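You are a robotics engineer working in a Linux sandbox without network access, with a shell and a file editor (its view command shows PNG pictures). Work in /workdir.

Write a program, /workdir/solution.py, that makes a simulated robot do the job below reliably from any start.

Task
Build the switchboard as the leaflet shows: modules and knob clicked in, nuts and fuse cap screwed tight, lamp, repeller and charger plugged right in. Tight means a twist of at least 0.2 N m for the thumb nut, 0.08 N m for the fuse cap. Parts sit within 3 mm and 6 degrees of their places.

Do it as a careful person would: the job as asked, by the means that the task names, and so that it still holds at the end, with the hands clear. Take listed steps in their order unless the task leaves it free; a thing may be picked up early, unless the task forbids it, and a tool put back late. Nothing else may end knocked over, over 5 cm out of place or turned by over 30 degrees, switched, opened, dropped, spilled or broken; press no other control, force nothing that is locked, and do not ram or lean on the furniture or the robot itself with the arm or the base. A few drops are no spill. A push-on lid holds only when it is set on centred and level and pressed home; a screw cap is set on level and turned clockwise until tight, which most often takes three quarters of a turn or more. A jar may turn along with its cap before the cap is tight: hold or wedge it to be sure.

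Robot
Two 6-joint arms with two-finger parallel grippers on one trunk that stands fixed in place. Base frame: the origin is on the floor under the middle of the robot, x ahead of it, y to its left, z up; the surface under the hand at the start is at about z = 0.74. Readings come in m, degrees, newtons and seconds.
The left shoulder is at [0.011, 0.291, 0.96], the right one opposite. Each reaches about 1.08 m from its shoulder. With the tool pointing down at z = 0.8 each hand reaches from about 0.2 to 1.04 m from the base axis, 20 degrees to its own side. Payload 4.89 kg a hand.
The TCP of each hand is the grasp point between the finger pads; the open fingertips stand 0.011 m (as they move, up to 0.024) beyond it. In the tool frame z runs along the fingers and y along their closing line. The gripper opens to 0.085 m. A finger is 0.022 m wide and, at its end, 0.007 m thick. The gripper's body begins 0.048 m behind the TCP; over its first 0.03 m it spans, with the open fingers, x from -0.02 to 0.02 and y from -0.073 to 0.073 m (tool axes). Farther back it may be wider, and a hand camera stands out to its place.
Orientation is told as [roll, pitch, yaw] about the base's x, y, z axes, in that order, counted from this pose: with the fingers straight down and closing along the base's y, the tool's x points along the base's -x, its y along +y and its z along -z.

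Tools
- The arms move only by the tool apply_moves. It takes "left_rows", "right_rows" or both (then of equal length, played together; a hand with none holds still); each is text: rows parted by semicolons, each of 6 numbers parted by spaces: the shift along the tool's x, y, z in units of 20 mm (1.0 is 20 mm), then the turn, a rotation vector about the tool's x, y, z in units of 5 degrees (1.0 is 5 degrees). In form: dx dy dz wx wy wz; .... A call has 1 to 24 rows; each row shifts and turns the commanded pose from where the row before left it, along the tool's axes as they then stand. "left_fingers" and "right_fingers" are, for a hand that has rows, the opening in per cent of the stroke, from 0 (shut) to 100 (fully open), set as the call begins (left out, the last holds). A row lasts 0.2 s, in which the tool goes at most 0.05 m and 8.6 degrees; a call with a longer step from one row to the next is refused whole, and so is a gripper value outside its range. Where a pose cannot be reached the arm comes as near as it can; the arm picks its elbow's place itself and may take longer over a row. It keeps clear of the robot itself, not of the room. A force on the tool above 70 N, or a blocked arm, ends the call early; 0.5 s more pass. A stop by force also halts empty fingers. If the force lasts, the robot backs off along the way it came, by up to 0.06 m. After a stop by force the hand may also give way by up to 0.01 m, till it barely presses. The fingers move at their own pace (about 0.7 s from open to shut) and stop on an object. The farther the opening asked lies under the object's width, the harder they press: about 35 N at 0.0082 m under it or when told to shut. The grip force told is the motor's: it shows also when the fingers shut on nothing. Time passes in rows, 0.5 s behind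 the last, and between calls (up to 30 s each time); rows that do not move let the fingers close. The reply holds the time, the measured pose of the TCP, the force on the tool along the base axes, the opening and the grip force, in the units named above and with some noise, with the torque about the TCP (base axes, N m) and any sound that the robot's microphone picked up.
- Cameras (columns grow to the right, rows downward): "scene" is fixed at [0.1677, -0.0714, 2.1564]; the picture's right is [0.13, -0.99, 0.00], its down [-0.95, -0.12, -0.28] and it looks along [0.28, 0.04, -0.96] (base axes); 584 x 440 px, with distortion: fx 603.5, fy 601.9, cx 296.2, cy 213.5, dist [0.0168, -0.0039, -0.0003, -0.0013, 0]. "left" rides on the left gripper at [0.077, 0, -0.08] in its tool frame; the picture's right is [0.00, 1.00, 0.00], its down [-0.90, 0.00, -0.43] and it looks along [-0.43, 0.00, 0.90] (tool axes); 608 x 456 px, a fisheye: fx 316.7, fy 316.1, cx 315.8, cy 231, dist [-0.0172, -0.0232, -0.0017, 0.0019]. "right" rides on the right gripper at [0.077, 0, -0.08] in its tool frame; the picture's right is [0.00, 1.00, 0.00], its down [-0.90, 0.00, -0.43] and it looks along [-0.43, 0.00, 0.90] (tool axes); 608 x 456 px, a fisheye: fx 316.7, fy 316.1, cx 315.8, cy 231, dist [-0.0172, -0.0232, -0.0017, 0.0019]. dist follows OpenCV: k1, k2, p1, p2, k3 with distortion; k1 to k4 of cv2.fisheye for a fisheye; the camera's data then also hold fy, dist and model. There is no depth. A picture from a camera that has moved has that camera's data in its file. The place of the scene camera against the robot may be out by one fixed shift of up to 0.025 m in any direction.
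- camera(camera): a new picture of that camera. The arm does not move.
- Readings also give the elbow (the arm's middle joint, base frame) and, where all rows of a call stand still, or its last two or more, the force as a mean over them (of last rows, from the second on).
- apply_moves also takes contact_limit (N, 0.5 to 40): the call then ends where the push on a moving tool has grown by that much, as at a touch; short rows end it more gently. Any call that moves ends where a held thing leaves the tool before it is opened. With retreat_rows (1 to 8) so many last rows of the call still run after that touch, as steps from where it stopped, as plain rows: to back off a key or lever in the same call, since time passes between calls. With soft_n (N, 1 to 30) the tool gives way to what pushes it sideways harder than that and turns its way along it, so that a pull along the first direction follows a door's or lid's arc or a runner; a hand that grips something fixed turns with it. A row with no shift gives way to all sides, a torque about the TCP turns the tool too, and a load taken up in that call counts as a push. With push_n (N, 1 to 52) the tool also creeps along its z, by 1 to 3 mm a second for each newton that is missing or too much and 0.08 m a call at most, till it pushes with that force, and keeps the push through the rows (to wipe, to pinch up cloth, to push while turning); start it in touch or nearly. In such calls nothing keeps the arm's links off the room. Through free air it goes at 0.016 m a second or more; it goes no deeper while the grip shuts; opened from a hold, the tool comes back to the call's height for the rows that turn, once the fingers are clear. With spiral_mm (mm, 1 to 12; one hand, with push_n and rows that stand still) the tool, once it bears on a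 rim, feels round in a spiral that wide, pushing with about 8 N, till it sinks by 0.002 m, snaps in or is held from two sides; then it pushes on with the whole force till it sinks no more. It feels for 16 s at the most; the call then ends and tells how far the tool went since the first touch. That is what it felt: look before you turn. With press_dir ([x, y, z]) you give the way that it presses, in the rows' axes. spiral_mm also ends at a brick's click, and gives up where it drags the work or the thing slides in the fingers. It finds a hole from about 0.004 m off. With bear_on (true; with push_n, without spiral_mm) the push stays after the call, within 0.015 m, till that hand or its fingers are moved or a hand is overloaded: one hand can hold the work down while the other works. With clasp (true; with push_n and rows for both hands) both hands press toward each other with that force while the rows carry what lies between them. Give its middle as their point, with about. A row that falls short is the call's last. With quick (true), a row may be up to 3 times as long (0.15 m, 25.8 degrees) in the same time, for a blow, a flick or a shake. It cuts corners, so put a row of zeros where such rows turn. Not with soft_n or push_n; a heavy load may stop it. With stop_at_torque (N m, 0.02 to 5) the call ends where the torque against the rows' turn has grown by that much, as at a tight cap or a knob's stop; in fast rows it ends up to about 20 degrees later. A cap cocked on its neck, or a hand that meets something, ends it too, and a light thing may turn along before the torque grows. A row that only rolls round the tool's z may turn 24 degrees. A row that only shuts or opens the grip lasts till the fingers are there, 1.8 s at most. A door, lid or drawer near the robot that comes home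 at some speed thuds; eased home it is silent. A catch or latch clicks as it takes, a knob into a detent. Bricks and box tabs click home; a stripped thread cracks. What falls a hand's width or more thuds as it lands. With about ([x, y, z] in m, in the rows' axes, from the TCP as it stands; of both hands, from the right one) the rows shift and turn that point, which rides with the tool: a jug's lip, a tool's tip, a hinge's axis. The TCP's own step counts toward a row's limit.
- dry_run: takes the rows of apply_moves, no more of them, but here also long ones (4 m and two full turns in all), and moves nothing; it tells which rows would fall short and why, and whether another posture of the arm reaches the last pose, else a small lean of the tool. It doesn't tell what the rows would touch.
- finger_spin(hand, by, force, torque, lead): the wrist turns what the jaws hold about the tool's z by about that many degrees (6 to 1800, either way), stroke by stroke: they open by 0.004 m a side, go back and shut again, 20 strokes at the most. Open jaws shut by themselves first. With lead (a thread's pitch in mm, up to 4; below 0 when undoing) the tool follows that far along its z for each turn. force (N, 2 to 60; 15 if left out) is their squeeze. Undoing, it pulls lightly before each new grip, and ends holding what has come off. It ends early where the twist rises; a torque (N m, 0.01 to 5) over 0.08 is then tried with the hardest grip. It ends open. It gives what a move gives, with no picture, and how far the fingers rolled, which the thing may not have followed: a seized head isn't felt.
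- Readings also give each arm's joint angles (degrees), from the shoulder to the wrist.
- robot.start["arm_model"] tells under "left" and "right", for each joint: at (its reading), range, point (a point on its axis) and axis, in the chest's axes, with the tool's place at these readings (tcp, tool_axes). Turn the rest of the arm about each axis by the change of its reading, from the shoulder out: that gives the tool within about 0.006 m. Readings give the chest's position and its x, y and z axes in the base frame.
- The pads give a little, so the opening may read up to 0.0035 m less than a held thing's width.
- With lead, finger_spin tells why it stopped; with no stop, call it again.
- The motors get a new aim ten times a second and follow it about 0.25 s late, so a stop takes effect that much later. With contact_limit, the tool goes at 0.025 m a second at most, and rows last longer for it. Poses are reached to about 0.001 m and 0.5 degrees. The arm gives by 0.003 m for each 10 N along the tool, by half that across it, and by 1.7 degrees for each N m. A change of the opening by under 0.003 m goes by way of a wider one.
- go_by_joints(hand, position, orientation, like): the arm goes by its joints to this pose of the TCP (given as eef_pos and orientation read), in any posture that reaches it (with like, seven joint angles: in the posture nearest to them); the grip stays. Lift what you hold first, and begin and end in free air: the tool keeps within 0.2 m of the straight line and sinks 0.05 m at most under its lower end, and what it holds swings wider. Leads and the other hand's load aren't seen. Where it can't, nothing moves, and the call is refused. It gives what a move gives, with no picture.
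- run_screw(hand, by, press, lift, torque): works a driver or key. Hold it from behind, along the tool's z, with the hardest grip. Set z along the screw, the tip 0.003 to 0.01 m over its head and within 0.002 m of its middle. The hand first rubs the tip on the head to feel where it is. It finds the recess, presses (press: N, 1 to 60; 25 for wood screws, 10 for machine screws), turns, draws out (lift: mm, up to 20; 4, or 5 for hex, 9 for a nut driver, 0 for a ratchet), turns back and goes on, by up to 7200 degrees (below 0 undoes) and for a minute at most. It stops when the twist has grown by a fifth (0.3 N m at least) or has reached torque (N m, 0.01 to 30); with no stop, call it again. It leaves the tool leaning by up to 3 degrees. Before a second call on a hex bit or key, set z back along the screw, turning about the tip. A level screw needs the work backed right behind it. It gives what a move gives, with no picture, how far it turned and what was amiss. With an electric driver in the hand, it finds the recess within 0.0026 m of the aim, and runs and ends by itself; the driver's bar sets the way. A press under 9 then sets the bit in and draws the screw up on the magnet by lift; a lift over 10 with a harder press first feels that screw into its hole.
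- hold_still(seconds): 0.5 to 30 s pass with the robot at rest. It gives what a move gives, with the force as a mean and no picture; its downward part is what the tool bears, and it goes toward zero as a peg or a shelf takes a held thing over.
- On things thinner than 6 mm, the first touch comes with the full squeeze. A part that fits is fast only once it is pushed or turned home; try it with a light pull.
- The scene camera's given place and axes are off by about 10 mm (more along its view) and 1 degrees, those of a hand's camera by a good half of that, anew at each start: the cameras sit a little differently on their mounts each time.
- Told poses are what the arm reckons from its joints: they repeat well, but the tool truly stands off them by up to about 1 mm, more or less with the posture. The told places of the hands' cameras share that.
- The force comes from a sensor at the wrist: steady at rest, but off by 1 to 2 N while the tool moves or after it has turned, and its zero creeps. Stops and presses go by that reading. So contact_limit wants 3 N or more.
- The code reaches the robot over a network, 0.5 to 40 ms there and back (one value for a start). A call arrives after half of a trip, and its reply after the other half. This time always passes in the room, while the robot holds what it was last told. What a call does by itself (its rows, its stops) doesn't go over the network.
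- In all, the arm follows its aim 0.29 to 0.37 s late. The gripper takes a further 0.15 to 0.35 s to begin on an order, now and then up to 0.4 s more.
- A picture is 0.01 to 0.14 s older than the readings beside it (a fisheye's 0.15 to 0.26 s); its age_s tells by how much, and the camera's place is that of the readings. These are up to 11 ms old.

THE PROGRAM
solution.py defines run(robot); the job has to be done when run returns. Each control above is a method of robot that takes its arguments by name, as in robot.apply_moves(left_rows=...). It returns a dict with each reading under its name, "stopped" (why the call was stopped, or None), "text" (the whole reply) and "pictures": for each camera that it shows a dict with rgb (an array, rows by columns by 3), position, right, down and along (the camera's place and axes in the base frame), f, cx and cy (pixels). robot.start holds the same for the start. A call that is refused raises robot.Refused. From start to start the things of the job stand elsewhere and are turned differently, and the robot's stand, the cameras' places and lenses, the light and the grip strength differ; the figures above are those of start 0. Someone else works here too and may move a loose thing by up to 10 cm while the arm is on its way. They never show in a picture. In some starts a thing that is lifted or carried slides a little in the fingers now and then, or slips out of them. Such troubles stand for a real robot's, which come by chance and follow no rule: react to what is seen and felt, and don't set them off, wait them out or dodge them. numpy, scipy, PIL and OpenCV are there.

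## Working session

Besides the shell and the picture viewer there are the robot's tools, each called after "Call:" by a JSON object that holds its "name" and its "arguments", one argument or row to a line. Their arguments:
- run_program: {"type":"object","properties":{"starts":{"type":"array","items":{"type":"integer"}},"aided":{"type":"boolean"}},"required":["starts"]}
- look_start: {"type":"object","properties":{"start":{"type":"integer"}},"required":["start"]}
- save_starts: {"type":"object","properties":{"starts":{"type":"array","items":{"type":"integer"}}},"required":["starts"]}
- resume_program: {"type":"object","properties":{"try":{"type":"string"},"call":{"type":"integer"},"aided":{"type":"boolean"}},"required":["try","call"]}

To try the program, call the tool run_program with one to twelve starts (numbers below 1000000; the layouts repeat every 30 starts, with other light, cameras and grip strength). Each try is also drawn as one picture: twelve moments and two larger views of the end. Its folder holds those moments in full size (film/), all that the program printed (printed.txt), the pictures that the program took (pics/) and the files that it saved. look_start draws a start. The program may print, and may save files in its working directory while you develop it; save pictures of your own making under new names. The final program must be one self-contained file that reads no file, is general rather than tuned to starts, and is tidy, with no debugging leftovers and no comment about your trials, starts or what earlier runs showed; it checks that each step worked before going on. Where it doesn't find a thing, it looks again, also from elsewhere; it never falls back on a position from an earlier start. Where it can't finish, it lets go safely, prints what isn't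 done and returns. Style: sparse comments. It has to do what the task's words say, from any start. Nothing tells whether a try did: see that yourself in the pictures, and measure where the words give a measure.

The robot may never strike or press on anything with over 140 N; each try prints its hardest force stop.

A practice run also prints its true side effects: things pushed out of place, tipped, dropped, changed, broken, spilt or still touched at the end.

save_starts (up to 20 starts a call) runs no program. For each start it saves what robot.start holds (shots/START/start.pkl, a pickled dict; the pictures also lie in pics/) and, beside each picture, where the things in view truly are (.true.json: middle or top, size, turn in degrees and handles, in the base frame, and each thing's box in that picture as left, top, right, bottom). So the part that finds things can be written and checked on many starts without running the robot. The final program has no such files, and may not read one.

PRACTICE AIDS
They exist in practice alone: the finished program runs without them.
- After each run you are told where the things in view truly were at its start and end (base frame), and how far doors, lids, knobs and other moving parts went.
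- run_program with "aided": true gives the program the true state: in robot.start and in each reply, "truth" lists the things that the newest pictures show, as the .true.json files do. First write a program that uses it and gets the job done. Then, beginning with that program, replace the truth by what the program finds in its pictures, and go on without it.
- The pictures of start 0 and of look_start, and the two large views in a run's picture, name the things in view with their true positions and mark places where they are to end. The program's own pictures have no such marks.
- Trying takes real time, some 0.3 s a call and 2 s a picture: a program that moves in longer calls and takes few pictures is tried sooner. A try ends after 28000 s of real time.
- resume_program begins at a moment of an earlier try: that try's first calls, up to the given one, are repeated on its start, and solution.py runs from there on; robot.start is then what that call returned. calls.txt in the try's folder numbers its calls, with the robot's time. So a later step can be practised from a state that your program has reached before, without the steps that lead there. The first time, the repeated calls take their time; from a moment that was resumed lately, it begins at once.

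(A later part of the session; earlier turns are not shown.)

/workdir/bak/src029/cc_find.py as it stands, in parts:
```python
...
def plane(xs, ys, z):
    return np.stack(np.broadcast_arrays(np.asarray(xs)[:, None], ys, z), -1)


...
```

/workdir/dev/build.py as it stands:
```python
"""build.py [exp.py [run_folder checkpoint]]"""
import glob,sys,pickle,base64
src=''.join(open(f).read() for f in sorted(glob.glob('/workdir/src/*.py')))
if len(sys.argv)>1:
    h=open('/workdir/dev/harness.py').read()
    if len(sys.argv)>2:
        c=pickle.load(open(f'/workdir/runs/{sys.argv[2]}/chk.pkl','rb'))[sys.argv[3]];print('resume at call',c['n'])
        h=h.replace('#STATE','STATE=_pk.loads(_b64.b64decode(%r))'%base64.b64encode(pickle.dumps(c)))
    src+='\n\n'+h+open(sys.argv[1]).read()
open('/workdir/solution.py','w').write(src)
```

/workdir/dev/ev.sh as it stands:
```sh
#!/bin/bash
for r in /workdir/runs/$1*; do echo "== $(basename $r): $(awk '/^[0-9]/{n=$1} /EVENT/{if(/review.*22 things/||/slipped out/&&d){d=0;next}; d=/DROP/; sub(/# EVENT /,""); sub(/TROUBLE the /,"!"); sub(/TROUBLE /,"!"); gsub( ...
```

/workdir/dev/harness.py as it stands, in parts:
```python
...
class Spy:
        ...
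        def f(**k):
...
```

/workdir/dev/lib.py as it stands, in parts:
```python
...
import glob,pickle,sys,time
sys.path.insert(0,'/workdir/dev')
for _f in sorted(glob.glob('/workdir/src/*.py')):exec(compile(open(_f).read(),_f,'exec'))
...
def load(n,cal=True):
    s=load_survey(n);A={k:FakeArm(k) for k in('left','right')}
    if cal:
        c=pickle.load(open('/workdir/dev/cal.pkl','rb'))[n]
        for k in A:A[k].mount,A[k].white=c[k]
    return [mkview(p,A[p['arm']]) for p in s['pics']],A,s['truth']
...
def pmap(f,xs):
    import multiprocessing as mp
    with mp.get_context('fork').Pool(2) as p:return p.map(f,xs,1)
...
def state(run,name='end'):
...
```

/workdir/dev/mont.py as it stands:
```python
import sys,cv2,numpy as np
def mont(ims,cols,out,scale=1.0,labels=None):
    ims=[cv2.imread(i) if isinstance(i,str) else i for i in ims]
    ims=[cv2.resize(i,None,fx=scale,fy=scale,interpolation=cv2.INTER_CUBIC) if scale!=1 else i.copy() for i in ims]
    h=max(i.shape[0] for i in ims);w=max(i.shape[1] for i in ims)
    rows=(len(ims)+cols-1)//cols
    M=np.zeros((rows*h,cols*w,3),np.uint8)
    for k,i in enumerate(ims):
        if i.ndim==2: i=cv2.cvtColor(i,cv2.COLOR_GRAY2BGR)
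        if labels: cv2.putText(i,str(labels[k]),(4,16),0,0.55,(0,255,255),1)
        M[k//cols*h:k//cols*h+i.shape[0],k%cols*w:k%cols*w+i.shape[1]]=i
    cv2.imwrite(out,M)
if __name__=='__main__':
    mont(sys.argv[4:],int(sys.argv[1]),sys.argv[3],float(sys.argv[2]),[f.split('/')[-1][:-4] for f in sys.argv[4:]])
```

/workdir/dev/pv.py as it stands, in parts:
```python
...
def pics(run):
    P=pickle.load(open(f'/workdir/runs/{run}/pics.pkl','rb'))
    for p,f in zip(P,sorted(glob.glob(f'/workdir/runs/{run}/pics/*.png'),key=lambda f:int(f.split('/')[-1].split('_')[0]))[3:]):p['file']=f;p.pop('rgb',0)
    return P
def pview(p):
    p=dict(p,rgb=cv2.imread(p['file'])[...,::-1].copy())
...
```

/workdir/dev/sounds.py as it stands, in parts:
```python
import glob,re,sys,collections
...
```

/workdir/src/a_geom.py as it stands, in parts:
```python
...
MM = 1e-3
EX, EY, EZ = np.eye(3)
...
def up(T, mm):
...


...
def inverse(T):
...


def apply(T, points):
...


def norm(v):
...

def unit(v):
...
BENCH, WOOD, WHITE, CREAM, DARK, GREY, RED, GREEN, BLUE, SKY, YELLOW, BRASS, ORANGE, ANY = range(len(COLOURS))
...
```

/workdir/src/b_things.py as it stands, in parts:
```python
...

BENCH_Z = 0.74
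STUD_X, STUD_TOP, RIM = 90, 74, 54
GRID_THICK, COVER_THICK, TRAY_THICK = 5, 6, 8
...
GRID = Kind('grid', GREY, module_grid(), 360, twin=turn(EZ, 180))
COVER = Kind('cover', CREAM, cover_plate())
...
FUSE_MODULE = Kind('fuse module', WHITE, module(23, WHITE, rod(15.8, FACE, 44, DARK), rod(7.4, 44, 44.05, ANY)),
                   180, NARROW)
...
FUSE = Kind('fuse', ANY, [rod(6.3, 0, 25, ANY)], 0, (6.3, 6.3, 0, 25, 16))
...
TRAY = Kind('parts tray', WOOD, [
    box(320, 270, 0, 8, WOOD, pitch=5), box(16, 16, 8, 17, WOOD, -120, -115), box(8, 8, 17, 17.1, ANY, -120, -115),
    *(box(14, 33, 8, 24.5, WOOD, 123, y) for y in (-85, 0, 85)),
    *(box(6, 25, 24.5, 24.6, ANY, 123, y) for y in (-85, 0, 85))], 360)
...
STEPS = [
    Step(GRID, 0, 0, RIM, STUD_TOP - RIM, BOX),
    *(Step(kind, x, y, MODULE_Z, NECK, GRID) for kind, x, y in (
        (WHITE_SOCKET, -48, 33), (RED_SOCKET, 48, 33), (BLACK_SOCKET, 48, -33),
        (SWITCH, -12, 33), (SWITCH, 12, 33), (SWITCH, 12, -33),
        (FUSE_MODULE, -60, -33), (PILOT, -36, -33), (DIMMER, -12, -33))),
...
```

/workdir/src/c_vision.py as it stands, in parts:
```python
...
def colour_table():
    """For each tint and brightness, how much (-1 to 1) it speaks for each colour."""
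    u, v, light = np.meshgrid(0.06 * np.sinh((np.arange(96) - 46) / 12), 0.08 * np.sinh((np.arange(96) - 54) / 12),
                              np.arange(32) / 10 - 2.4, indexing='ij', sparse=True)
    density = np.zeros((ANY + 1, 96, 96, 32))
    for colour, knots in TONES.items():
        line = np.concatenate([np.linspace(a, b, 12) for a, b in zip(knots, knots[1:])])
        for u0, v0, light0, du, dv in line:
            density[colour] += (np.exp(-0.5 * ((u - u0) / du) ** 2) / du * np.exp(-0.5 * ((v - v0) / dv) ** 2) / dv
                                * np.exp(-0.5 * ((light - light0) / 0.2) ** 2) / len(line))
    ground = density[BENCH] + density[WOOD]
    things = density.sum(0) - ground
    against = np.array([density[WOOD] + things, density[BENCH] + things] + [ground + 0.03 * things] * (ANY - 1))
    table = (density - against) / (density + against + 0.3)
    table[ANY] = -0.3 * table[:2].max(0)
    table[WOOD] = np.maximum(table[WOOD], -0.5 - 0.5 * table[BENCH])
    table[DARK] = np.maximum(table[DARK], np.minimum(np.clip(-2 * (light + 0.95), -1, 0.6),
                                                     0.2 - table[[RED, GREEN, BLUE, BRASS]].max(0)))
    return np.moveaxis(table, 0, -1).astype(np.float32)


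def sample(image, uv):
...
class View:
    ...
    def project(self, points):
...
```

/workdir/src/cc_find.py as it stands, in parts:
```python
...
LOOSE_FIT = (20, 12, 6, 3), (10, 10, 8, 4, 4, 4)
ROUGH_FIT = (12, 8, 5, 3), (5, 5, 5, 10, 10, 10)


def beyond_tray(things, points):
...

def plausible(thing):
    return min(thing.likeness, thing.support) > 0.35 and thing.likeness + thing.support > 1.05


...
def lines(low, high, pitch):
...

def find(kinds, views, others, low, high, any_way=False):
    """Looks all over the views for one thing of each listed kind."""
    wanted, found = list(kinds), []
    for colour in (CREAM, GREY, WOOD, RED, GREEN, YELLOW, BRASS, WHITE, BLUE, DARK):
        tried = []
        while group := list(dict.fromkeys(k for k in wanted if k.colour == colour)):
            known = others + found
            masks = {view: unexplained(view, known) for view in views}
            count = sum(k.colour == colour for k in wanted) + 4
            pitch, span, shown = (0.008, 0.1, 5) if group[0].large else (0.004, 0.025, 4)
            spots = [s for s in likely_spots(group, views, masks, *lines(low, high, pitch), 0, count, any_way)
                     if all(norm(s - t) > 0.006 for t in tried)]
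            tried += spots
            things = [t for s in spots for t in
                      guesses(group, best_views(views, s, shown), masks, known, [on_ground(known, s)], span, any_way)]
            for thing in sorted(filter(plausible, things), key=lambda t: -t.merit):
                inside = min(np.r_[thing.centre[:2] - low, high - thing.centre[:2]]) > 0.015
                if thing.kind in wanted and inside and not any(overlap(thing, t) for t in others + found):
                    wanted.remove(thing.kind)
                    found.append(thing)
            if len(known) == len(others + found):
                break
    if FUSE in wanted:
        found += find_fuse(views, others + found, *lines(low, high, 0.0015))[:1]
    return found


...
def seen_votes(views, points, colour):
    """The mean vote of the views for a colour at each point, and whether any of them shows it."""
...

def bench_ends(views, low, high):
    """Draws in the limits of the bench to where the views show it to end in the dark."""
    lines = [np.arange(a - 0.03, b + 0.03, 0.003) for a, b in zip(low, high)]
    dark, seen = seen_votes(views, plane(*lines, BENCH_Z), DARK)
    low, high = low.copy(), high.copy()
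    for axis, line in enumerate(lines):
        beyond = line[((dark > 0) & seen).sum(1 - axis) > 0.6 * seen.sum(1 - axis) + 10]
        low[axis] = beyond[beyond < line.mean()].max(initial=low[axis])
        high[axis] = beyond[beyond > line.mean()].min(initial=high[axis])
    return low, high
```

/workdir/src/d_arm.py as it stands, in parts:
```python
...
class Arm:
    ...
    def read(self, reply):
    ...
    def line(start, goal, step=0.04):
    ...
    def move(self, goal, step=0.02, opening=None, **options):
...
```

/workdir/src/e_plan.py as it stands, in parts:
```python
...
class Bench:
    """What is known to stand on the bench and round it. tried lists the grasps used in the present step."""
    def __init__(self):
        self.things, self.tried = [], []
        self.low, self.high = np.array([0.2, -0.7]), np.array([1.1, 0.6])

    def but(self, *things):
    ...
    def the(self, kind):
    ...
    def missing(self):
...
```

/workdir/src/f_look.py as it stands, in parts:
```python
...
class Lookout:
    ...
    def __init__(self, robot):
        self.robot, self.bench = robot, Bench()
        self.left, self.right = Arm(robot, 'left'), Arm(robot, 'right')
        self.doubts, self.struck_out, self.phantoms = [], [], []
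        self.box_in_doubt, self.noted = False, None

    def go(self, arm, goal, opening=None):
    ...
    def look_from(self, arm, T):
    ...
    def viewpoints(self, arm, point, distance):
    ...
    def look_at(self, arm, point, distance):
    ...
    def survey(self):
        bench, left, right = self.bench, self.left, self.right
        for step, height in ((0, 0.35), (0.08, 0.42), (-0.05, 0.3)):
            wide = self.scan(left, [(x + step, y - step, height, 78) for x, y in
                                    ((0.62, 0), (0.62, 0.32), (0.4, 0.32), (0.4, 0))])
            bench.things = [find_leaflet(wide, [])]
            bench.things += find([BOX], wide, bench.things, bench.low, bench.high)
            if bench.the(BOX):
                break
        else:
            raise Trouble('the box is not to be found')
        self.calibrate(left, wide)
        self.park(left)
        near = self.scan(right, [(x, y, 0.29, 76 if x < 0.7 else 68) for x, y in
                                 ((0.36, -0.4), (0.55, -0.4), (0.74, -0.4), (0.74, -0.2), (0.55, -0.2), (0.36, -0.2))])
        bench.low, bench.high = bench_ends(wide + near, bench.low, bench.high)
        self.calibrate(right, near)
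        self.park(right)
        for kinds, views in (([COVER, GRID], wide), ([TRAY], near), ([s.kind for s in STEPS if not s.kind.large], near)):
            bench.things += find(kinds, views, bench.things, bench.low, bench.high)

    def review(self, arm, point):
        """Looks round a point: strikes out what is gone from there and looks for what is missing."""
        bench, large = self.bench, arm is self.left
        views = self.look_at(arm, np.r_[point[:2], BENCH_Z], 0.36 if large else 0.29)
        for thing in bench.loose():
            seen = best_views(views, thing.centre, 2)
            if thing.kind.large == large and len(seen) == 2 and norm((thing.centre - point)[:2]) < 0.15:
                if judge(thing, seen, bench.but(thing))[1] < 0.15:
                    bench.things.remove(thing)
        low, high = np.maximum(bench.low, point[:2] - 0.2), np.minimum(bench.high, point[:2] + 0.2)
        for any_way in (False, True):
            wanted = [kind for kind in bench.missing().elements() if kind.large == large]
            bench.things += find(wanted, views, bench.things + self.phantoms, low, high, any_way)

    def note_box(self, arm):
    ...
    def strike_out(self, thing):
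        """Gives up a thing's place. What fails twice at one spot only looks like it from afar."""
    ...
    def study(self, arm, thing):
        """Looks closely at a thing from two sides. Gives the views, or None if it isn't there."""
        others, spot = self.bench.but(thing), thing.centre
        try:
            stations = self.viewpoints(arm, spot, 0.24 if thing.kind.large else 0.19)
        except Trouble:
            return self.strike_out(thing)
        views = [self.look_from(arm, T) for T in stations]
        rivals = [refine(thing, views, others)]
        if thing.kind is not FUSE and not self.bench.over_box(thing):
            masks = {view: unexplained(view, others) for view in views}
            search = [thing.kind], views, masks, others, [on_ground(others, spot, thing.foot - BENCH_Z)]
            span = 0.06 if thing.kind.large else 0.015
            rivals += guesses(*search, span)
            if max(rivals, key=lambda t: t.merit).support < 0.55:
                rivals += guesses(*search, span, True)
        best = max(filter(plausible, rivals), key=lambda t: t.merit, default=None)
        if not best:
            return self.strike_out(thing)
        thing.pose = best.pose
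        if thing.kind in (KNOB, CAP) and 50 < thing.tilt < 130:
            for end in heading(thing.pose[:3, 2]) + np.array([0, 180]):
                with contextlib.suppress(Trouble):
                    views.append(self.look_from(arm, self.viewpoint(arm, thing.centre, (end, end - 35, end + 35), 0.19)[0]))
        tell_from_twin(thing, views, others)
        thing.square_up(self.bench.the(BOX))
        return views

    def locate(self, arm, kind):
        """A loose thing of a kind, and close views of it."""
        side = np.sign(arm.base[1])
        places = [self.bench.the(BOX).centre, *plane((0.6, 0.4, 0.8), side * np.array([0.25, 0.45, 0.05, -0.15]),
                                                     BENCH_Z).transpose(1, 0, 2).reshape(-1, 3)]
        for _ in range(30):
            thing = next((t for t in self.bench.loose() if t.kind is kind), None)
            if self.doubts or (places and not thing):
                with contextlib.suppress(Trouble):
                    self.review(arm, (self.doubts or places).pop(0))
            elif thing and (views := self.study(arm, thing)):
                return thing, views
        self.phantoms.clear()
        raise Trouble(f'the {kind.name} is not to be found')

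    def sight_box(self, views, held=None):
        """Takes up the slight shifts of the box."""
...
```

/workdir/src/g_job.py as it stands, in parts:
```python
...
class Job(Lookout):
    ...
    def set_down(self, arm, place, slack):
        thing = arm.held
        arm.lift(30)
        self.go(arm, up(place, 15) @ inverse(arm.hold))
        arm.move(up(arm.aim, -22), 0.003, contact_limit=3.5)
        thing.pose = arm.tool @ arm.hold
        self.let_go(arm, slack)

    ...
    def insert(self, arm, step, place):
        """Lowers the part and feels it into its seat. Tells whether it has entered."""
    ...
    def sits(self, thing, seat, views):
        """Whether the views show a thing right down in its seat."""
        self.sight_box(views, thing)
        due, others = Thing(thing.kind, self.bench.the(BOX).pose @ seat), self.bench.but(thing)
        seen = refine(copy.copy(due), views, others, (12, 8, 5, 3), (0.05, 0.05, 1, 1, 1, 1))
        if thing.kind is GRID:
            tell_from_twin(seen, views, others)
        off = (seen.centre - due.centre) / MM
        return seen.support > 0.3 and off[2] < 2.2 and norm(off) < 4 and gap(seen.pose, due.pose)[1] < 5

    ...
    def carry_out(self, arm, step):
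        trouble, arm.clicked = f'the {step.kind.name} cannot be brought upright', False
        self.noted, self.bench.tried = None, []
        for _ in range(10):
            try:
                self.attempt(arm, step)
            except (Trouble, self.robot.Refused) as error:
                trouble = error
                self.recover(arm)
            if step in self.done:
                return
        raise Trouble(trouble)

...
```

```bash
cd /workdir && cp -r src bak/src033 && cat dev/ed.py && python - <<'E'
import sys;sys.path.insert(0,'/workdir/dev')
from ed import *
import re
def rep(f,a,b):
    s=open('src/'+f).read();assert s.count(a)==1,(f,a,s.count(a));open('src/'+f,'w').write(s.replace(a,b))
s=open('src/cc_find.py').read()
i=s.index('def bench_ends')
s=s[:i]+'''def bench_corner(views, low):
    """The near right corner of the bench, which is no farther out than low: where it ends in the dark."""
    xs, ys = lines(low - 0.04, low + BENCH_SIZE + 0.1, 0.003)
    dark, seen = seen_votes(views, plane(xs, ys, BENCH_Z), DARK)
    beyond = [((dark > 0) & seen).sum(axis) > 0.6 * seen.sum(axis) + 10 for axis in (1, 0)]
    return np.array([line[off & (line < line.mean())].max(initial=end) for line, off, end in zip((xs, ys), beyond, low)])


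def holds_fuse(holder, view):
    """Whether the mouth of the fuse module is lighter than the wall below it; empty, it is darker."""
    mouth = apply(holder.pose, holder.shape.solids[-1].corners).mean(0)
    wall = mouth + (8 * unit((view.eye - mouth) * (1, 1, 0)) - 3 * EZ) * MM
    light = sample(view.image, view.project(np.array([[mouth, wall]])))[0].mean(-1)
    return light[0] > 0.85 * light[1]
'''
open('src/cc_find.py','w').write(s)
rep('b_things.py','BENCH_Z = 0.74\n','BENCH_Z, BENCH_SIZE = 0.74, np.array([0.822, 1.22])  # m\n')
rep('e_plan.py','''        self.low, self.high = np.array([0.2, -0.7]), np.array([1.1, 0.6])
''','''        self.low = np.array([0.2, -0.7])

    @property
    def high(self):
        return self.low + BENCH_SIZE
''')
rep('f_look.py','bench.low, bench.high = bench_ends(wide + near, bench.low, bench.high)','bench.low = bench_corner(wide + near, bench.low)')
rep('f_look.py','''            stations = self.viewpoints(arm, spot, 0.24 if thing.kind.large else 0.19)
        except Trouble:
            return self.strike_out(thing)
        views = [self.look_from(arm, T) for T in stations]
''','''            views = self.look_at(arm, spot, 0.24 if thing.kind.large else 0.19)
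        except Trouble:
            return self.strike_out(thing)
''')
rep('c_vision.py','''    table[DARK] = np.maximum(''','''    table[WHITE] = np.maximum(table[WHITE], np.minimum(0.45 * table[GREY] - 0.55, 4 * (light + 0.85)))
    table[DARK] = np.maximum(''')
rep('g_job.py','''        self.go(arm, up(place, 15) @ inverse(arm.hold))
        arm.move(up(arm.aim, -22), 0.003, contact_limit=3.5)''','''        self.go(arm, up(place, 40) @ inverse(arm.hold))
        arm.move(up(arm.aim, -47), 0.003, contact_limit=3.5)''')
rep('g_job.py','''        self.sight_box(views, thing)
        due,''','''        self.sight_box(views, thing)
        if thing.kind is FUSE:
            return all(holds_fuse(self.bench.the(FUSE_MODULE), view) for view in views)
        due,''')
rep('cc_find.py','''def plausible(thing):
    return min(thing.likeness, thing.support) > 0.35 and thing.likeness + thing.support > 1.05
''','''def plausible(things, bar):
    """Those of the things that match the views well enough, the best first."""
    good = [t for t in things if min(t.likeness, t.support) > bar / 3 and t.likeness + t.support > bar]
    return sorted(good, key=lambda t: -t.merit)
''')
rep('cc_find.py','def find(kinds, views, others, low, high, any_way=False):','def find(kinds, views, others, low, high, any_way=False, bar=GOOD_MATCH):')
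rep('cc_find.py','for thing in sorted(filter(plausible, things), key=lambda t: -t.merit):','for thing in plausible(things, bar):')
rep('cc_find.py','ROUGH_FIT = (12, 8, 5, 3), (5, 5, 5, 10, 10, 10)\n','ROUGH_FIT = (12, 8, 5, 3), (5, 5, 5, 10, 10, 10)\nGOOD_MATCH, FAIR_MATCH = 1.05, 0.85\n')
rep('f_look.py','''        best = max(filter(plausible, rivals), key=lambda t: t.merit, default=None)
        if not best:
            return self.strike_out(thing)
        thing.pose = best.pose
''','''        if not (rivals := plausible(rivals, self.bar)):
            return self.strike_out(thing)
        thing.pose = rivals[0].pose
''')
rep('f_look.py','low, high, any_way)\n','low, high, any_way, self.bar)\n')
rep('f_look.py','''        self.phantoms.clear()
''','''        self.phantoms, self.bar = [], FAIR_MATCH
''')
rep('f_look.py','self.box_in_doubt, self.noted = False, None','self.box_in_doubt, self.noted, self.bar = False, None, GOOD_MATCH')
rep('g_job.py','self.noted, self.bench.tried = None, []','self.noted, self.bar, self.bench.tried = None, GOOD_MATCH, []')
E
sed -i 's/j.bench.low,j.bench.high=STATE\[.lim.\]/j.bench.low=STATE["lim"][0]/' dev/harness.py
sed -i 's/j.bench.low,j.bench.high=S\[.lim.\]/j.bench.low=S["lim"][0]/' dev/lib.py
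grep -n "bench.high\|\.high *=" dev/*.py | cut -c1-160
cat > dev/tsurvey.py <<'E'
"""replays the survey's search on the pictures of recorded runs"""
from pv import *
def one(run):
    P=pics(run);C=pickle.load(open(f'/workdir/runs/{run}/chk.pkl','rb'))
    if 's0' not in C:return
    j=state(run,'s0');old=j.bench.things;n=sum(p['call']<=C['s0']['n'] for p in P)
    if n!=16:return print(run,'pics',n)
    V=[]
    for p in P[:16]:
        a=getattr(j,p['arm']);V.append(pview(dict(p,mount=a.mount,white=a.white)))
    wide,near=V[:4],V[7:13];low=bench_corner(wide+near,np.array([.2,-.7]));th=old[:2];t0=time.time()
    for kinds,views in (([COVER,GRID],wide),([TRAY],near),([s.kind for s in STEPS if not s.kind.large],near)):th=th+find(kinds,views,th,low,low+BENCH_SIZE)
    msg=[]
    if norm(low-j.bench.low)>.004:msg.append(f'low {low}')
    b=Bench();b.things=th
    msg+=['MISSING '+k.name for k in b.missing().elements()]
    for t in th[2:]:
        d=min((norm(o.centre-t.centre) for o in old if o.kind is t.kind),default=1)
        if d>.004:msg.append(f'{t.kind.name} moved {d*1e3:.0f} to {(t.centre*1e3).round()}')
        if t.kind is not FUSE and t.support+t.likeness<1.15:msg.append(f'({t.kind.name} s{t.support:.2f} l{t.likeness:.2f})')
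    print(run,'%.0fs'%(time.time()-t0),'; '.join(msg))
colour_table()
runs=sys.argv[1:] or [f.split('/')[-2] for f in sorted(glob.glob('/workdir/runs/0*_start*/pics.pkl')) if f.split('/')[-2]>='028']
pmap(one,runs)
E
time python dev/tsurvey.py 2>&1 | tail -60
```

```text
def sub(f,a,b):
    f='/workdir/'+f;s=open(f).read();assert s.count(a)==1,(f,a,s.count(a));open(f,'w').write(s.replace(a,b))
def between(f,a,b,new):
    f='/workdir/'+f;s=open(f).read();assert s.count(a)==1,(f,a,s.count(a));i=s.index(a);j=s.index(b,i) if b else len(s);open(f,'w').write(s[:i]+new+s[j:])
dev/harness.py:32:    CHK[name]=dict(n=j.robot.n,start=st,things=[(t.kind.name,{k:copy.deepcopy(v) for k,v in vars(t).items() if k not in('kind','shape','tried'
dev/t3.py:4:print(j.bench.low,j.bench.high)
028_start32 17s 
028_start31 19s 
028_start37 18s 
028_start38 18s 
028_start39 19s 
028_start40 19s 
028_start44 19s 
028_start45 17s 
028_start49 21s 
028_start48 22s 
028_start52 25s 
028_start51 26s low [ 0.21 -0.62]
030_start11 16s 
029_start50 18s 
030_start16 17s 
030_start3 17s 
030_start4 18s low [ 0.2  -0.58]; switch moved 243 to [ 637. -440.  751.]
030_start5 19s 
030_start57 19s 
030_start56 20s low [ 0.21 -0.68]
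030_start6 18s 
031_start32 18s 
031_start49 19s 
031_start54 19s 
032_start34 17s 
032_start33 18s low [ 0.21 -0.68]
032_start73 19s low [ 0.21 -0.58]
032_start36 20s 
032_start76 20s low [ 0.21 -0.68]
032_start77 20s 
032_start83 18s 
032_start80 21s 
033_start105 22s 
033_start49 22s 
033_start62 18s 
033_start67 18s 
033_start83 18s 
033_start86 19s 
033_start88 18s switch moved 237 to [ 560. -433.  762.]
033_start89 19s 
real	6m32.614s
user	12m19.055s
sys	0m6.572s
```

```bash
cd /workdir
python dev/build.py dev/e0.py && python -c "import ast;ast.parse(open('solution.py').read())" && cat dev/e0.py dev/e8.py
```

```text
# recovery test: the harness itself lets some parts fall on the way to the box
STRICT=True;SHARE=(.7,.3)
_go=Lookout.go;_R={};_SEEN=set()
def _g(j,arm,goal,opening=None):
    if arm.held and _sys._getframe(1).f_code.co_name=='take_aim':
        step=_sys._getframe(1).f_locals['step']
        rng=_R.setdefault(0,np.random.default_rng(int(j.robot.start['pictures']['scene']['rgb'].sum())))
        if step not in _SEEN:
            _SEEN.add(step)
            if rng.random()<SHARE[not step.kind.large]*(1.7 if STEPS.index(step)>10 else 1):
                path=j.bench.route(arm,goal,0);n=min(len(path),int(len(path)*rng.uniform(.45,1.05)))
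                arm.send(path[:n]);t=arm.held;w=arm.width
                event('DROP %s at %s'%(t.kind.name,f1(apply(inverse(j.bench.the(BOX).pose),(arm.tool@arm.hold)[:3,3])*1e3)))
                arm.held=None;arm.fingers(w+8);arm.move(up(arm.aim,35));arm.held=t;arm.fingers(0)
    return _go(j,arm,goal,opening)
Lookout.go=_g
SHARE=(.5,.2)
# the box seems to have been moved once
_go2=Lookout.go;_B={}
def _take(j,arm,step,seat,trust):
    rng=_B.setdefault('r',np.random.default_rng(int(j.robot.start['pictures']['left']['rgb'].sum())))
    if STEPS.index(step)==_B.setdefault('k',int(rng.integers(0,19))) and not _B.get('d'):
        _B['d']=1;c=j.bench.the(BOX);a=rng.uniform(0,6.3);d=rng.uniform(.015,.08)*np.array([np.cos(a),np.sin(a),0])
        event('SHIFT '+f1(d*1e3));j.bench.move_box(shift(*d)@c.pose@turn(EZ,rng.uniform(-15,15)))
wrapm(Job,'take_aim',before=_take)
wrapm(Lookout,'find_box',lambda r,j,a:event('refound '+f1(six(j.bench.the(BOX).pose)[[0,1,5]])))
```

Call:
{"name": "run_program", "arguments": {
  "starts": [118,91,95,101,114,117,94,119]
}}

```text
start 118: the program ran to its end; ended at 1798 s after 667 calls; force stops 0; side effects: none; picture: runs/034_start118/film.png
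truly, at the start (base frame, m): surface box middle [0.547, 0.043, 0.777], turned 14.0 degrees; module grid middle [0.493, 0.347, 0.758], turned 122.0 degrees; cover plate middle [0.719, 0.338, 0.772], turned -93.0 degrees; cartridge fuse middle [0.521, -0.356, 0.76], turned -170.0 degrees; socket module middle [0.707, -0.134, 0.764], turned -103.0 degrees; switch module middle [0.593, -0.135, 0.766], turned -179.0 degrees; switch module middle [0.603, -0.199, 0.766], turned -90.0 degrees; socket module middle [0.688, -0.245, 0.764], turned -90.0 degrees; fuse module middle [0.603, -0.243, 0.77], turned -90.0 degrees; pilot module middle [0.603, -0.287, 0.765], turned -90.0 degrees; dimmer module middle [0.625, -0.331, 0.771], turned 66.0 degrees; switch module middle [0.561, -0.432, 0.762], turned 0.0 degrees; socket module middle [0.688, -0.32, 0.764], turned -90.0 degrees; thumb nut middle [0.532, -0.133, 0.755], turned 54.0 degrees; thumb nut middle [0.477, -0.215, 0.751], turned -124.0 degrees; fuse cap middle [0.523, -0.315, 0.76], turned -90.0 degrees
truly, at the end (base frame, m): surface box middle [0.546, 0.043, 0.777], turned 14.0 degrees; module grid middle [0.546, 0.042, 0.792], turned 14.0 degrees; cover plate middle [0.547, 0.042, 0.81], turned -166.0 degrees; socket module middle [0.492, 0.063, 0.794], turned -167.0 degrees; switch module middle [0.527, 0.071, 0.795], turned -167.0 degrees; switch module middle [0.55, 0.077, 0.795], turned -166.0 degrees; socket module middle [0.585, 0.086, 0.794], turned 14.0 degrees; fuse module middle [0.496, -0.004, 0.8], turned -165.0 degrees; pilot module middle [0.519, 0.002, 0.794], turned 14.0 degrees; dimmer module middle [0.542, 0.008, 0.8], turned 14.0 degrees; switch module middle [0.566, 0.013, 0.795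], turned 14.0 degrees; socket module middle [0.601, 0.021, 0.794], turned 14.0 degrees; thumb nut middle [0.459, 0.022, 0.812], turned 2.0 degrees; thumb nut middle [0.634, 0.064, 0.812], turned -100.0 degrees; fuse cap middle [0.496, -0.004, 0.827], turned -59.0 degrees; dimmer knob middle [0.542, 0.008, 0.821], turned 90.0 degrees
All parts are fitted.
calls 667 pics 172 real 1832 cpu 85 8 events MB 414

start 91: the program ran to its end; ended at 1694 s after 635 calls; force stops 0; side effects: none; picture: runs/034_start91/film.png
truly, at the start (base frame, m): surface box middle [0.589, -0.057, 0.777], turned 94.0 degrees; module grid middle [0.484, 0.279, 0.755], turned 14.0 degrees; cover plate middle [0.725, 0.235, 0.772], turned -90.0 degrees; cartridge fuse middle [0.49, -0.497, 0.76], turned -89.0 degrees; socket module middle [0.695, -0.237, 0.764], turned 107.0 degrees; switch module middle [0.531, -0.209, 0.751], turned -88.0 degrees; switch module middle [0.605, -0.277, 0.766], turned -130.0 degrees; socket module middle [0.688, -0.345, 0.764], turned -90.0 degrees; fuse module middle [0.603, -0.343, 0.77], turned -90.0 degrees; pilot module middle [0.603, -0.387, 0.765], turned -90.0 degrees; dimmer module middle [0.603, -0.431, 0.771], turned -90.0 degrees; switch module middle [0.556, -0.537, 0.758], turned -76.0 degrees; socket module middle [0.688, -0.42, 0.764], turned -90.0 degrees; thumb nut middle [0.494, -0.276, 0.755], turned 85.0 degrees; thumb nut middle [0.381, -0.268, 0.747], turned 25.0 degrees; fuse cap middle [0.519, -0.384, 0.76], turned 89.0 degrees
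truly, at the end (base frame, m): surface box middle [0.588, -0.056, 0.777], turned 94.0 degrees; module grid middle [0.588, -0.056, 0.792], turned 95.0 degrees; cover plate middle [0.588, -0.057, 0.81], turned -85.0 degrees; socket module middle [0.559, -0.106, 0.794], turned 94.0 degrees; switch module middle [0.62, -0.041, 0.795], turned -86.0 degrees; switch module middle [0.554, -0.046, 0.795], turned -85.0 degrees; socket module middle [0.551, -0.01, 0.794], turned -85.0 degrees; fuse module middle [0.626, -0.113, 0.8], turned 95.0 degrees; pilot module middle [0.623, -0.089, 0.794], turned 95.0 degrees; dimmer module middle [0.622, -0.065, 0.8], turned 95.0 degrees; switch module middle [0.556, -0.07, 0.795], turned 94.0 degrees; socket module middle [0.617, -0.005, 0.794], turned -85.0 degrees; thumb nut middle [0.581, 0.034, 0.812], turned -30.0 degrees; dimmer knob middle [0.622, -0.065, 0.821], turned 107.0 degrees; night lamp middle [0.559, -0.106, 0.828], turned -86.0 degrees; mosquito repeller middle [0.551, -0.01, 0.818], turned -85.0 degrees
All parts are fitted.
calls 635 pics 163 real 1749 cpu 83 4 events MB 411

start 95: the program ran to its end; ended at 1633 s after 621 calls; force stops 0; side effects: none; picture: runs/034_start95/film.png
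truly, at the start (base frame, m): surface box middle [0.619, -0.017, 0.777], turned -100.0 degrees; module grid middle [0.481, 0.261, 0.752], turned -89.0 degrees; cover plate middle [0.737, 0.304, 0.772], turned -90.0 degrees; cartridge fuse middle [0.548, -0.489, 0.752], turned -170.0 degrees; socket module middle [0.746, -0.216, 0.764], turned -118.0 degrees; switch module middle [0.653, -0.205, 0.766], turned -90.0 degrees; switch module middle [0.653, -0.249, 0.766], turned -90.0 degrees; socket module middle [0.738, -0.295, 0.764], turned -90.0 degrees; fuse module middle [0.653, -0.293, 0.77], turned -90.0 degrees; pilot module middle [0.653, -0.337, 0.765], turned -90.0 degrees; dimmer module middle [0.653, -0.381, 0.771], turned -90.0 degrees; switch module middle [0.64, -0.475, 0.758], turned -113.0 degrees; socket module middle [0.738, -0.37, 0.764], turned -90.0 degrees; thumb nut middle [0.599, -0.197, 0.755], turned 121.0 degrees; thumb nut middle [0.526, -0.264, 0.751], turned -119.0 degrees; fuse cap middle [0.503, -0.389, 0.752], turned -96.0 degrees
truly, at the end (base frame, m): surface box middle [0.619, -0.017, 0.777], turned -99.0 degrees; module grid middle [0.618, -0.018, 0.792], turned -99.0 degrees; cover plate middle [0.619, -0.018, 0.81], turned 81.0 degrees; socket module middle [0.658, 0.024, 0.794], turned -99.0 degrees; switch module middle [0.653, -0.011, 0.795], turned -99.0 degrees; switch module middle [0.649, -0.035, 0.795], turned -99.0 degrees; socket module middle [0.643, -0.07, 0.794], turned -99.0 degrees; fuse module middle [0.595, 0.047, 0.8], turned 82.0 degrees; pilot module middle [0.591, 0.023, 0.794], turned 80.0 degrees; dimmer module middle [0.587, -0.001, 0.8], turned 82.0 degrees; switch module middle [0.584, -0.025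, 0.795], turned -99.0 degrees; socket module middle [0.578, -0.06, 0.794], turned -99.0 degrees; thumb nut middle [0.633, 0.072, 0.812], turned 155.0 degrees; thumb nut middle [0.604, -0.106, 0.812], turned -136.0 degrees; fuse cap middle [0.595, 0.047, 0.827], turned -7.0 degrees; dimmer knob middle [0.587, -0.001, 0.821], turned -83.0 degrees
All parts are fitted.
calls 621 pics 163 real 1685 cpu 90 6 events MB 418

start 101: the program ran to its end; ended at 1645 s after 607 calls; force stops 0; side effects: none; picture: runs/034_start101/film.png
truly, at the start (base frame, m): surface box middle [0.752, 0.0, 0.777], turned 12.0 degrees; module grid middle [0.48, 0.292, 0.752], turned -41.0 degrees; cover plate middle [0.773, 0.319, 0.772], turned -102.0 degrees; cartridge fuse middle [0.654, -0.449, 0.752], turned -26.0 degrees; socket module middle [0.788, -0.17, 0.764], turned -90.0 degrees; switch module middle [0.703, -0.155, 0.766], turned -90.0 degrees; switch module middle [0.703, -0.199, 0.766], turned -90.0 degrees; socket module middle [0.788, -0.245, 0.764], turned -90.0 degrees; fuse module middle [0.703, -0.243, 0.77], turned -90.0 degrees; pilot module middle [0.703, -0.287, 0.765], turned -90.0 degrees; dimmer module middle [0.703, -0.331, 0.771], turned -90.0 degrees; switch module middle [0.703, -0.375, 0.766], turned -90.0 degrees; socket module middle [0.788, -0.32, 0.764], turned -90.0 degrees; thumb nut middle [0.489, -0.166, 0.747], turned -138.0 degrees; thumb nut middle [0.63, -0.249, 0.755], turned -127.0 degrees; fuse cap middle [0.647, -0.313, 0.76], turned -22.0 degrees
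truly, at the end (base frame, m): surface box middle [0.749, 0.0, 0.777], turned 13.0 degrees; module grid middle [0.75, 0.0, 0.792], turned 13.0 degrees; cover plate middle [0.749, 0.0, 0.81], turned -167.0 degrees; socket module middle [0.696, 0.021, 0.794], turned 13.0 degrees; switch module middle [0.754, 0.035, 0.795], turned -167.0 degrees; switch module middle [0.731, 0.029, 0.795], turned -167.0 degrees; socket module middle [0.789, 0.042, 0.794], turned 13.0 degrees; fuse module middle [0.698, -0.046, 0.8], turned -167.0 degrees; pilot module middle [0.722, -0.04, 0.794], turned 12.0 degrees; dimmer module middle [0.745, -0.035, 0.801], turned 13.0 degrees; switch module middle [0.769, -0.03, 0.795], turned 13.0 degrees; socket module middle [0.804, -0.022, 0.794], turned 13.0 degrees; thumb nut middle [0.837, 0.02, 0.812], turned 153.0 degrees; thumb nut middle [0.661, -0.02, 0.812], turned -118.0 degrees; fuse cap middle [0.698, -0.046, 0.827], turned -44.0 degrees; dimmer knob middle [0.745, -0.035, 0.821], turned 87.0 degrees
All parts are fitted.
calls 607 pics 158 real 1703 cpu 85 4 events MB 422

start 114: the program ran to its end; ended at 1735 s after 664 calls; force stops 0; side effects: none; picture: runs/034_start114/film.png
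truly, at the start (base frame, m): surface box middle [0.643, 0.049, 0.777], turned -94.0 degrees; module grid middle [0.439, 0.259, 0.75], turned 99.0 degrees; cover plate middle [0.689, 0.388, 0.772], turned -83.0 degrees; cartridge fuse middle [0.42, -0.312, 0.752], turned -135.0 degrees; socket module middle [0.673, -0.117, 0.762], turned 176.0 degrees; switch module middle [0.603, -0.155, 0.766], turned -90.0 degrees; switch module middle [0.603, -0.199, 0.766], turned -90.0 degrees; socket module middle [0.688, -0.245, 0.764], turned -90.0 degrees; fuse module middle [0.603, -0.243, 0.77], turned -90.0 degrees; pilot module middle [0.603, -0.287, 0.765], turned -90.0 degrees; dimmer module middle [0.603, -0.331, 0.771], turned -90.0 degrees; switch module middle [0.577, -0.443, 0.758], turned -62.0 degrees; socket module middle [0.688, -0.32, 0.764], turned -90.0 degrees; thumb nut middle [0.549, -0.121, 0.749], turned -80.0 degrees; thumb nut middle [0.436, -0.137, 0.747], turned -39.0 degrees; fuse cap middle [0.526, -0.296, 0.76], turned -166.0 degrees
truly, at the end (base frame, m): surface box middle [0.642, 0.048, 0.777], turned -94.0 degrees; module grid middle [0.643, 0.048, 0.792], turned -94.0 degrees; cover plate middle [0.643, 0.048, 0.81], turned 86.0 degrees; socket module middle [0.679, 0.094, 0.794], turned 86.0 degrees; switch module middle [0.676, 0.058, 0.795], turned -95.0 degrees; switch module middle [0.609, 0.038, 0.795], turned -94.0 degrees; socket module middle [0.672, -0.002, 0.794], turned -94.0 degrees; fuse module middle [0.613, 0.11, 0.8], turned -94.0 degrees; pilot module middle [0.612, 0.086, 0.794], turned 86.0 degrees; dimmer module middle [0.61, 0.062, 0.8], turned 86.0 degrees; switch module middle [0.675, 0.034, 0.795], turned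 86.0 degrees; socket module middle [0.606, 0.002, 0.794], turned -93.0 degrees; thumb nut middle [0.636, -0.041, 0.812], turned 179.0 degrees; thumb nut middle [0.648, 0.138, 0.812], turned -103.0 degrees; fuse cap middle [0.614, 0.11, 0.827], turned -166.0 degrees; dimmer knob middle [0.61, 0.062, 0.821], turned 136.0 degrees
All parts are fitted.
calls 664 pics 174 real 1798 cpu 89 7 events MB 420

start 117: the program ran to its end; ended at 1575 s after 615 calls; force stops 0; side effects: none; picture: runs/034_start117/film.png
truly, at the start (base frame, m): surface box middle [0.408, 0.01, 0.777], turned 90.0 degrees; module grid middle [0.513, 0.332, 0.759], turned -45.0 degrees; cover plate middle [0.816, 0.353, 0.758], turned 18.0 degrees; cartridge fuse middle [0.503, -0.359, 0.76], turned -28.0 degrees; socket module middle [0.688, -0.17, 0.764], turned -90.0 degrees; switch module middle [0.568, -0.117, 0.763], turned 42.0 degrees; switch module middle [0.603, -0.199, 0.766], turned -90.0 degrees; socket module middle [0.688, -0.245, 0.764], turned -90.0 degrees; fuse module middle [0.603, -0.243, 0.77], turned -90.0 degrees; pilot module middle [0.603, -0.287, 0.765], turned -90.0 degrees; dimmer module middle [0.603, -0.331, 0.771], turned -90.0 degrees; switch module middle [0.615, -0.423, 0.758], turned 6.0 degrees; socket module middle [0.688, -0.32, 0.764], turned -90.0 degrees; thumb nut middle [0.534, -0.204, 0.755], turned -67.0 degrees; thumb nut middle [0.332, -0.155, 0.747], turned 54.0 degrees; fuse cap middle [0.495, -0.324, 0.76], turned -98.0 degrees
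truly, at the end (base frame, m): surface box middle [0.408, 0.009, 0.777], turned 89.0 degrees; module grid middle [0.408, 0.009, 0.792], turned 89.0 degrees; cover plate middle [0.409, 0.008, 0.81], turned -91.0 degrees; socket module middle [0.375, -0.039, 0.794], turned -91.0 degrees; switch module middle [0.375, -0.003, 0.795], turned 90.0 degrees; switch module middle [0.376, 0.021, 0.795], turned -91.0 degrees; socket module middle [0.376, 0.057, 0.794], turned -91.0 degrees; fuse module middle [0.441, -0.052, 0.8], turned -90.0 degrees; pilot module middle [0.441, -0.028, 0.794], turned -91.0 degrees; dimmer module middle [0.441, -0.004, 0.8], turned 89.0 degrees; switch module middle [0.441, 0.02, 0.795], turned -91.0 degrees; socket module middle [0.442, 0.056, 0.794], turned -92.0 degrees; thumb nut middle [0.409, 0.099, 0.812], turned -144.0 degrees; thumb nut middle [0.407, -0.081, 0.812], turned 0.0 degrees; fuse cap middle [0.441, -0.052, 0.828], turned -7.0 degrees; dimmer knob middle [0.441, -0.004, 0.821], turned -60.0 degrees
All parts are fitted.
calls 615 pics 161 real 1555 cpu 74 5 events MB 417

start 94: the program ran to its end; ended at 1672 s after 623 calls; force stops 0; side effects: none; picture: runs/034_start94/film.png
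truly, at the start (base frame, m): surface box middle [0.604, 0.047, 0.777], turned -25.0 degrees; module grid middle [0.464, 0.428, 0.752], turned -95.0 degrees; cover plate middle [0.713, 0.348, 0.772], turned -95.0 degrees; cartridge fuse middle [0.495, -0.457, 0.752], turned -77.0 degrees; socket module middle [0.688, -0.17, 0.764], turned -90.0 degrees; switch module middle [0.603, -0.155, 0.766], turned -90.0 degrees; switch module middle [0.603, -0.199, 0.766], turned -90.0 degrees; socket module middle [0.688, -0.245, 0.764], turned -90.0 degrees; fuse module middle [0.603, -0.243, 0.77], turned -90.0 degrees; pilot module middle [0.603, -0.287, 0.765], turned -90.0 degrees; dimmer module middle [0.603, -0.331, 0.771], turned -90.0 degrees; switch module middle [0.638, -0.438, 0.751], turned 142.0 degrees; socket module middle [0.67, -0.316, 0.764], turned 180.0 degrees; thumb nut middle [0.502, -0.187, 0.755], turned -135.0 degrees; thumb nut middle [0.415, -0.158, 0.747], turned 168.0 degrees; fuse cap middle [0.523, -0.315, 0.76], turned -90.0 degrees
truly, at the end (base frame, m): surface box middle [0.602, 0.044, 0.777], turned -25.0 degrees; module grid middle [0.601, 0.044, 0.792], turned -26.0 degrees; cover plate middle [0.602, 0.043, 0.81], turned 154.0 degrees; cartridge fuse middle [0.532, 0.039, 0.823], turned -8.0 degrees; socket module middle [0.572, 0.094, 0.794], turned -25.0 degrees; switch module middle [0.626, 0.069, 0.795], turned 154.0 degrees; switch module middle [0.604, 0.079, 0.796], turned 155.0 degrees; socket module middle [0.658, 0.053, 0.794], turned -25.0 degrees; fuse module middle [0.532, 0.039, 0.8], turned 155.0 degrees; pilot module middle [0.554, 0.03, 0.794], turned -26.0 degrees; dimmer module middle [0.576, 0.019, 0.8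], turned -25.0 degrees; switch module middle [0.597, 0.009, 0.795], turned 155.0 degrees; socket module middle [0.63, -0.007, 0.794], turned 155.0 degrees; thumb nut middle [0.52, 0.083, 0.812], turned -161.0 degrees; thumb nut middle [0.683, 0.005, 0.812], turned 101.0 degrees; fuse cap middle [0.532, 0.039, 0.827], turned -59.0 degrees
All parts are fitted.
calls 623 pics 160 real 1713 cpu 85 3 events MB 416

start 119: the program ran to its end; ended at 1714 s after 642 calls; force stops 0; side effects: none; picture: runs/034_start119/film.png
truly, at the start (base frame, m): surface box middle [0.659, -0.017, 0.777], turned 0.0 degrees; module grid middle [0.541, 0.263, 0.756], turned -177.0 degrees; cover plate middle [0.734, 0.369, 0.772], turned -71.0 degrees; cartridge fuse middle [0.597, -0.459, 0.752], turned 27.0 degrees; socket module middle [0.738, -0.22, 0.764], turned -90.0 degrees; switch module middle [0.637, -0.141, 0.751], turned -83.0 degrees; switch module middle [0.653, -0.249, 0.766], turned -90.0 degrees; socket module middle [0.738, -0.295, 0.764], turned -90.0 degrees; fuse module middle [0.653, -0.293, 0.77], turned -90.0 degrees; pilot module middle [0.653, -0.337, 0.765], turned -90.0 degrees; dimmer module middle [0.653, -0.381, 0.771], turned -90.0 degrees; switch module middle [0.64, -0.524, 0.758], turned 25.0 degrees; socket module middle [0.738, -0.37, 0.764], turned -90.0 degrees; thumb nut middle [0.489, -0.202, 0.747], turned 100.0 degrees; thumb nut middle [0.599, -0.262, 0.755], turned 162.0 degrees; fuse cap middle [0.599, -0.346, 0.76], turned 18.0 degrees
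truly, at the end (base frame, m): surface box middle [0.659, -0.018, 0.777], turned 1.0 degrees; module grid middle [0.659, -0.018, 0.792], turned 1.0 degrees; cover plate middle [0.658, -0.018, 0.81], turned 1.0 degrees; cartridge fuse middle [0.599, -0.052, 0.823], turned 117.0 degrees; socket module middle [0.61, 0.014, 0.794], turned 0.0 degrees; switch module middle [0.67, 0.015, 0.795], turned -179.0 degrees; switch module middle [0.646, 0.015, 0.795], turned -179.0 degrees; socket module middle [0.706, 0.015, 0.794], turned 1.0 degrees; fuse module middle [0.599, -0.052, 0.8], turned 2.0 degrees; pilot module middle [0.623, -0.051, 0.794], turned 1.0 degrees; dimmer module middle [0.647, -0.051, 0.8], turned 1.0 degrees; switch module middle [0.671, -0.051, 0.795], turned -179.0 degrees; socket module middle [0.707, -0.051, 0.794], turned 1.0 degrees; thumb nut middle [0.749, -0.017, 0.812], turned 132.0 degrees; thumb nut middle [0.569, -0.019, 0.812], turned -162.0 degrees; fuse cap middle [0.599, -0.052, 0.827], turned -12.0 degrees
All parts are fitted.
calls 642 pics 163 real 1788 cpu 86 4 events MB 414
```

```bash
cd /workdir && cp -r src bak/src034 && dev/ev.sh 034 700; python dev/sounds.py 034; ls runs/034_start91/film; cat > dev/ends.py <<'E'
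import sys,glob,cv2
sys.path.insert(0,'/workdir/dev')
from mont import mont
ims=[];lab=[]
for d in sorted(glob.glob(f'/workdir/runs/{sys.argv[1]}_start*')):
    print(d,[cv2.imread(f).shape for f in sorted(glob.glob(d+'/film/*'))[-2:]],cv2.imread(d+'/film.png').shape)
E
python dev/ends.py 034 | head -1
```

```text
== 034_start101: 464:gone fuse cap; 505:detour charger; 546:prod charger -> 11; 
== 034_start114: 148:!switch has moved; 155:gone switch; 189:detour switch; 472:detour knob; 493:detour knob; 597:detour repeller; 
== 034_start117: 121:!black socket has moved; 128:gone black socket; 216:detour switch; 556:prod charger -> 11; 
== 034_start118: 201:detour switch; 217:detour switch; 347:!cover slipped out; 354:box None; 431:detour nut; 572:detour charger; 
== 034_start119: 175:detour switch; 191:detour switch; 234:detour switch; 546:detour charger; 
== 034_start91: 48:!fingers missed the grid; 210:detour switch; 226:detour switch; 541:detour charger; 
== 034_start94: 202:detour switch; 219:detour switch; 528:detour charger; 
== 034_start95: 78:!white socket slipped out; 85:box 147 141 7 -0 -0 167 s93 l75; 486:prod knob -> 10; 528:detour charger; 
034_start101 18 lamp 13 {'16 charger': ['snap', 'pop', 'snap']}
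034_start114 18 lamp 13 {}
034_start117 18 lamp 13 {'16 charger': ['snap', 'pop', 'snap']}
034_start118 18 lamp 13 {}
034_start119 18 lamp 13 {}
034_start91 18 lamp 13 {}
034_start94 18 lamp 13 {}
034_start95 18 lamp 13 {'14 knob': ['snap', 'pop', 'snap']}
[(('pop', 'charger'), 2), (('pop', 'knob'), 1), (('snap', 'black socket'), 8), (('snap', 'charger'), 10), (('snap', 'dimmer'), 8), (('snap', 'fuse module'), 8), (('snap', 'knob'), 9), (('snap', 'lamp'), 8), (('snap', 'pilot light'), 8), (('snap', 'red socket'), 8), (('snap', 'repeller'), 8), (('snap', 'switch'), 24), (('snap', 'white socket'), 8)]
00_0s.png
01_39s.png
02_111s.png
03_162s.png
04_232s.png
05_339s.png
06_526s.png
07_740s.png
08_966s.png
09_1207s.png
10_1503s.png
11_1694s.png
/workdir/runs/034_start101 [(400, 640, 3), (400, 640, 3)] (1000, 1280, 3)
```

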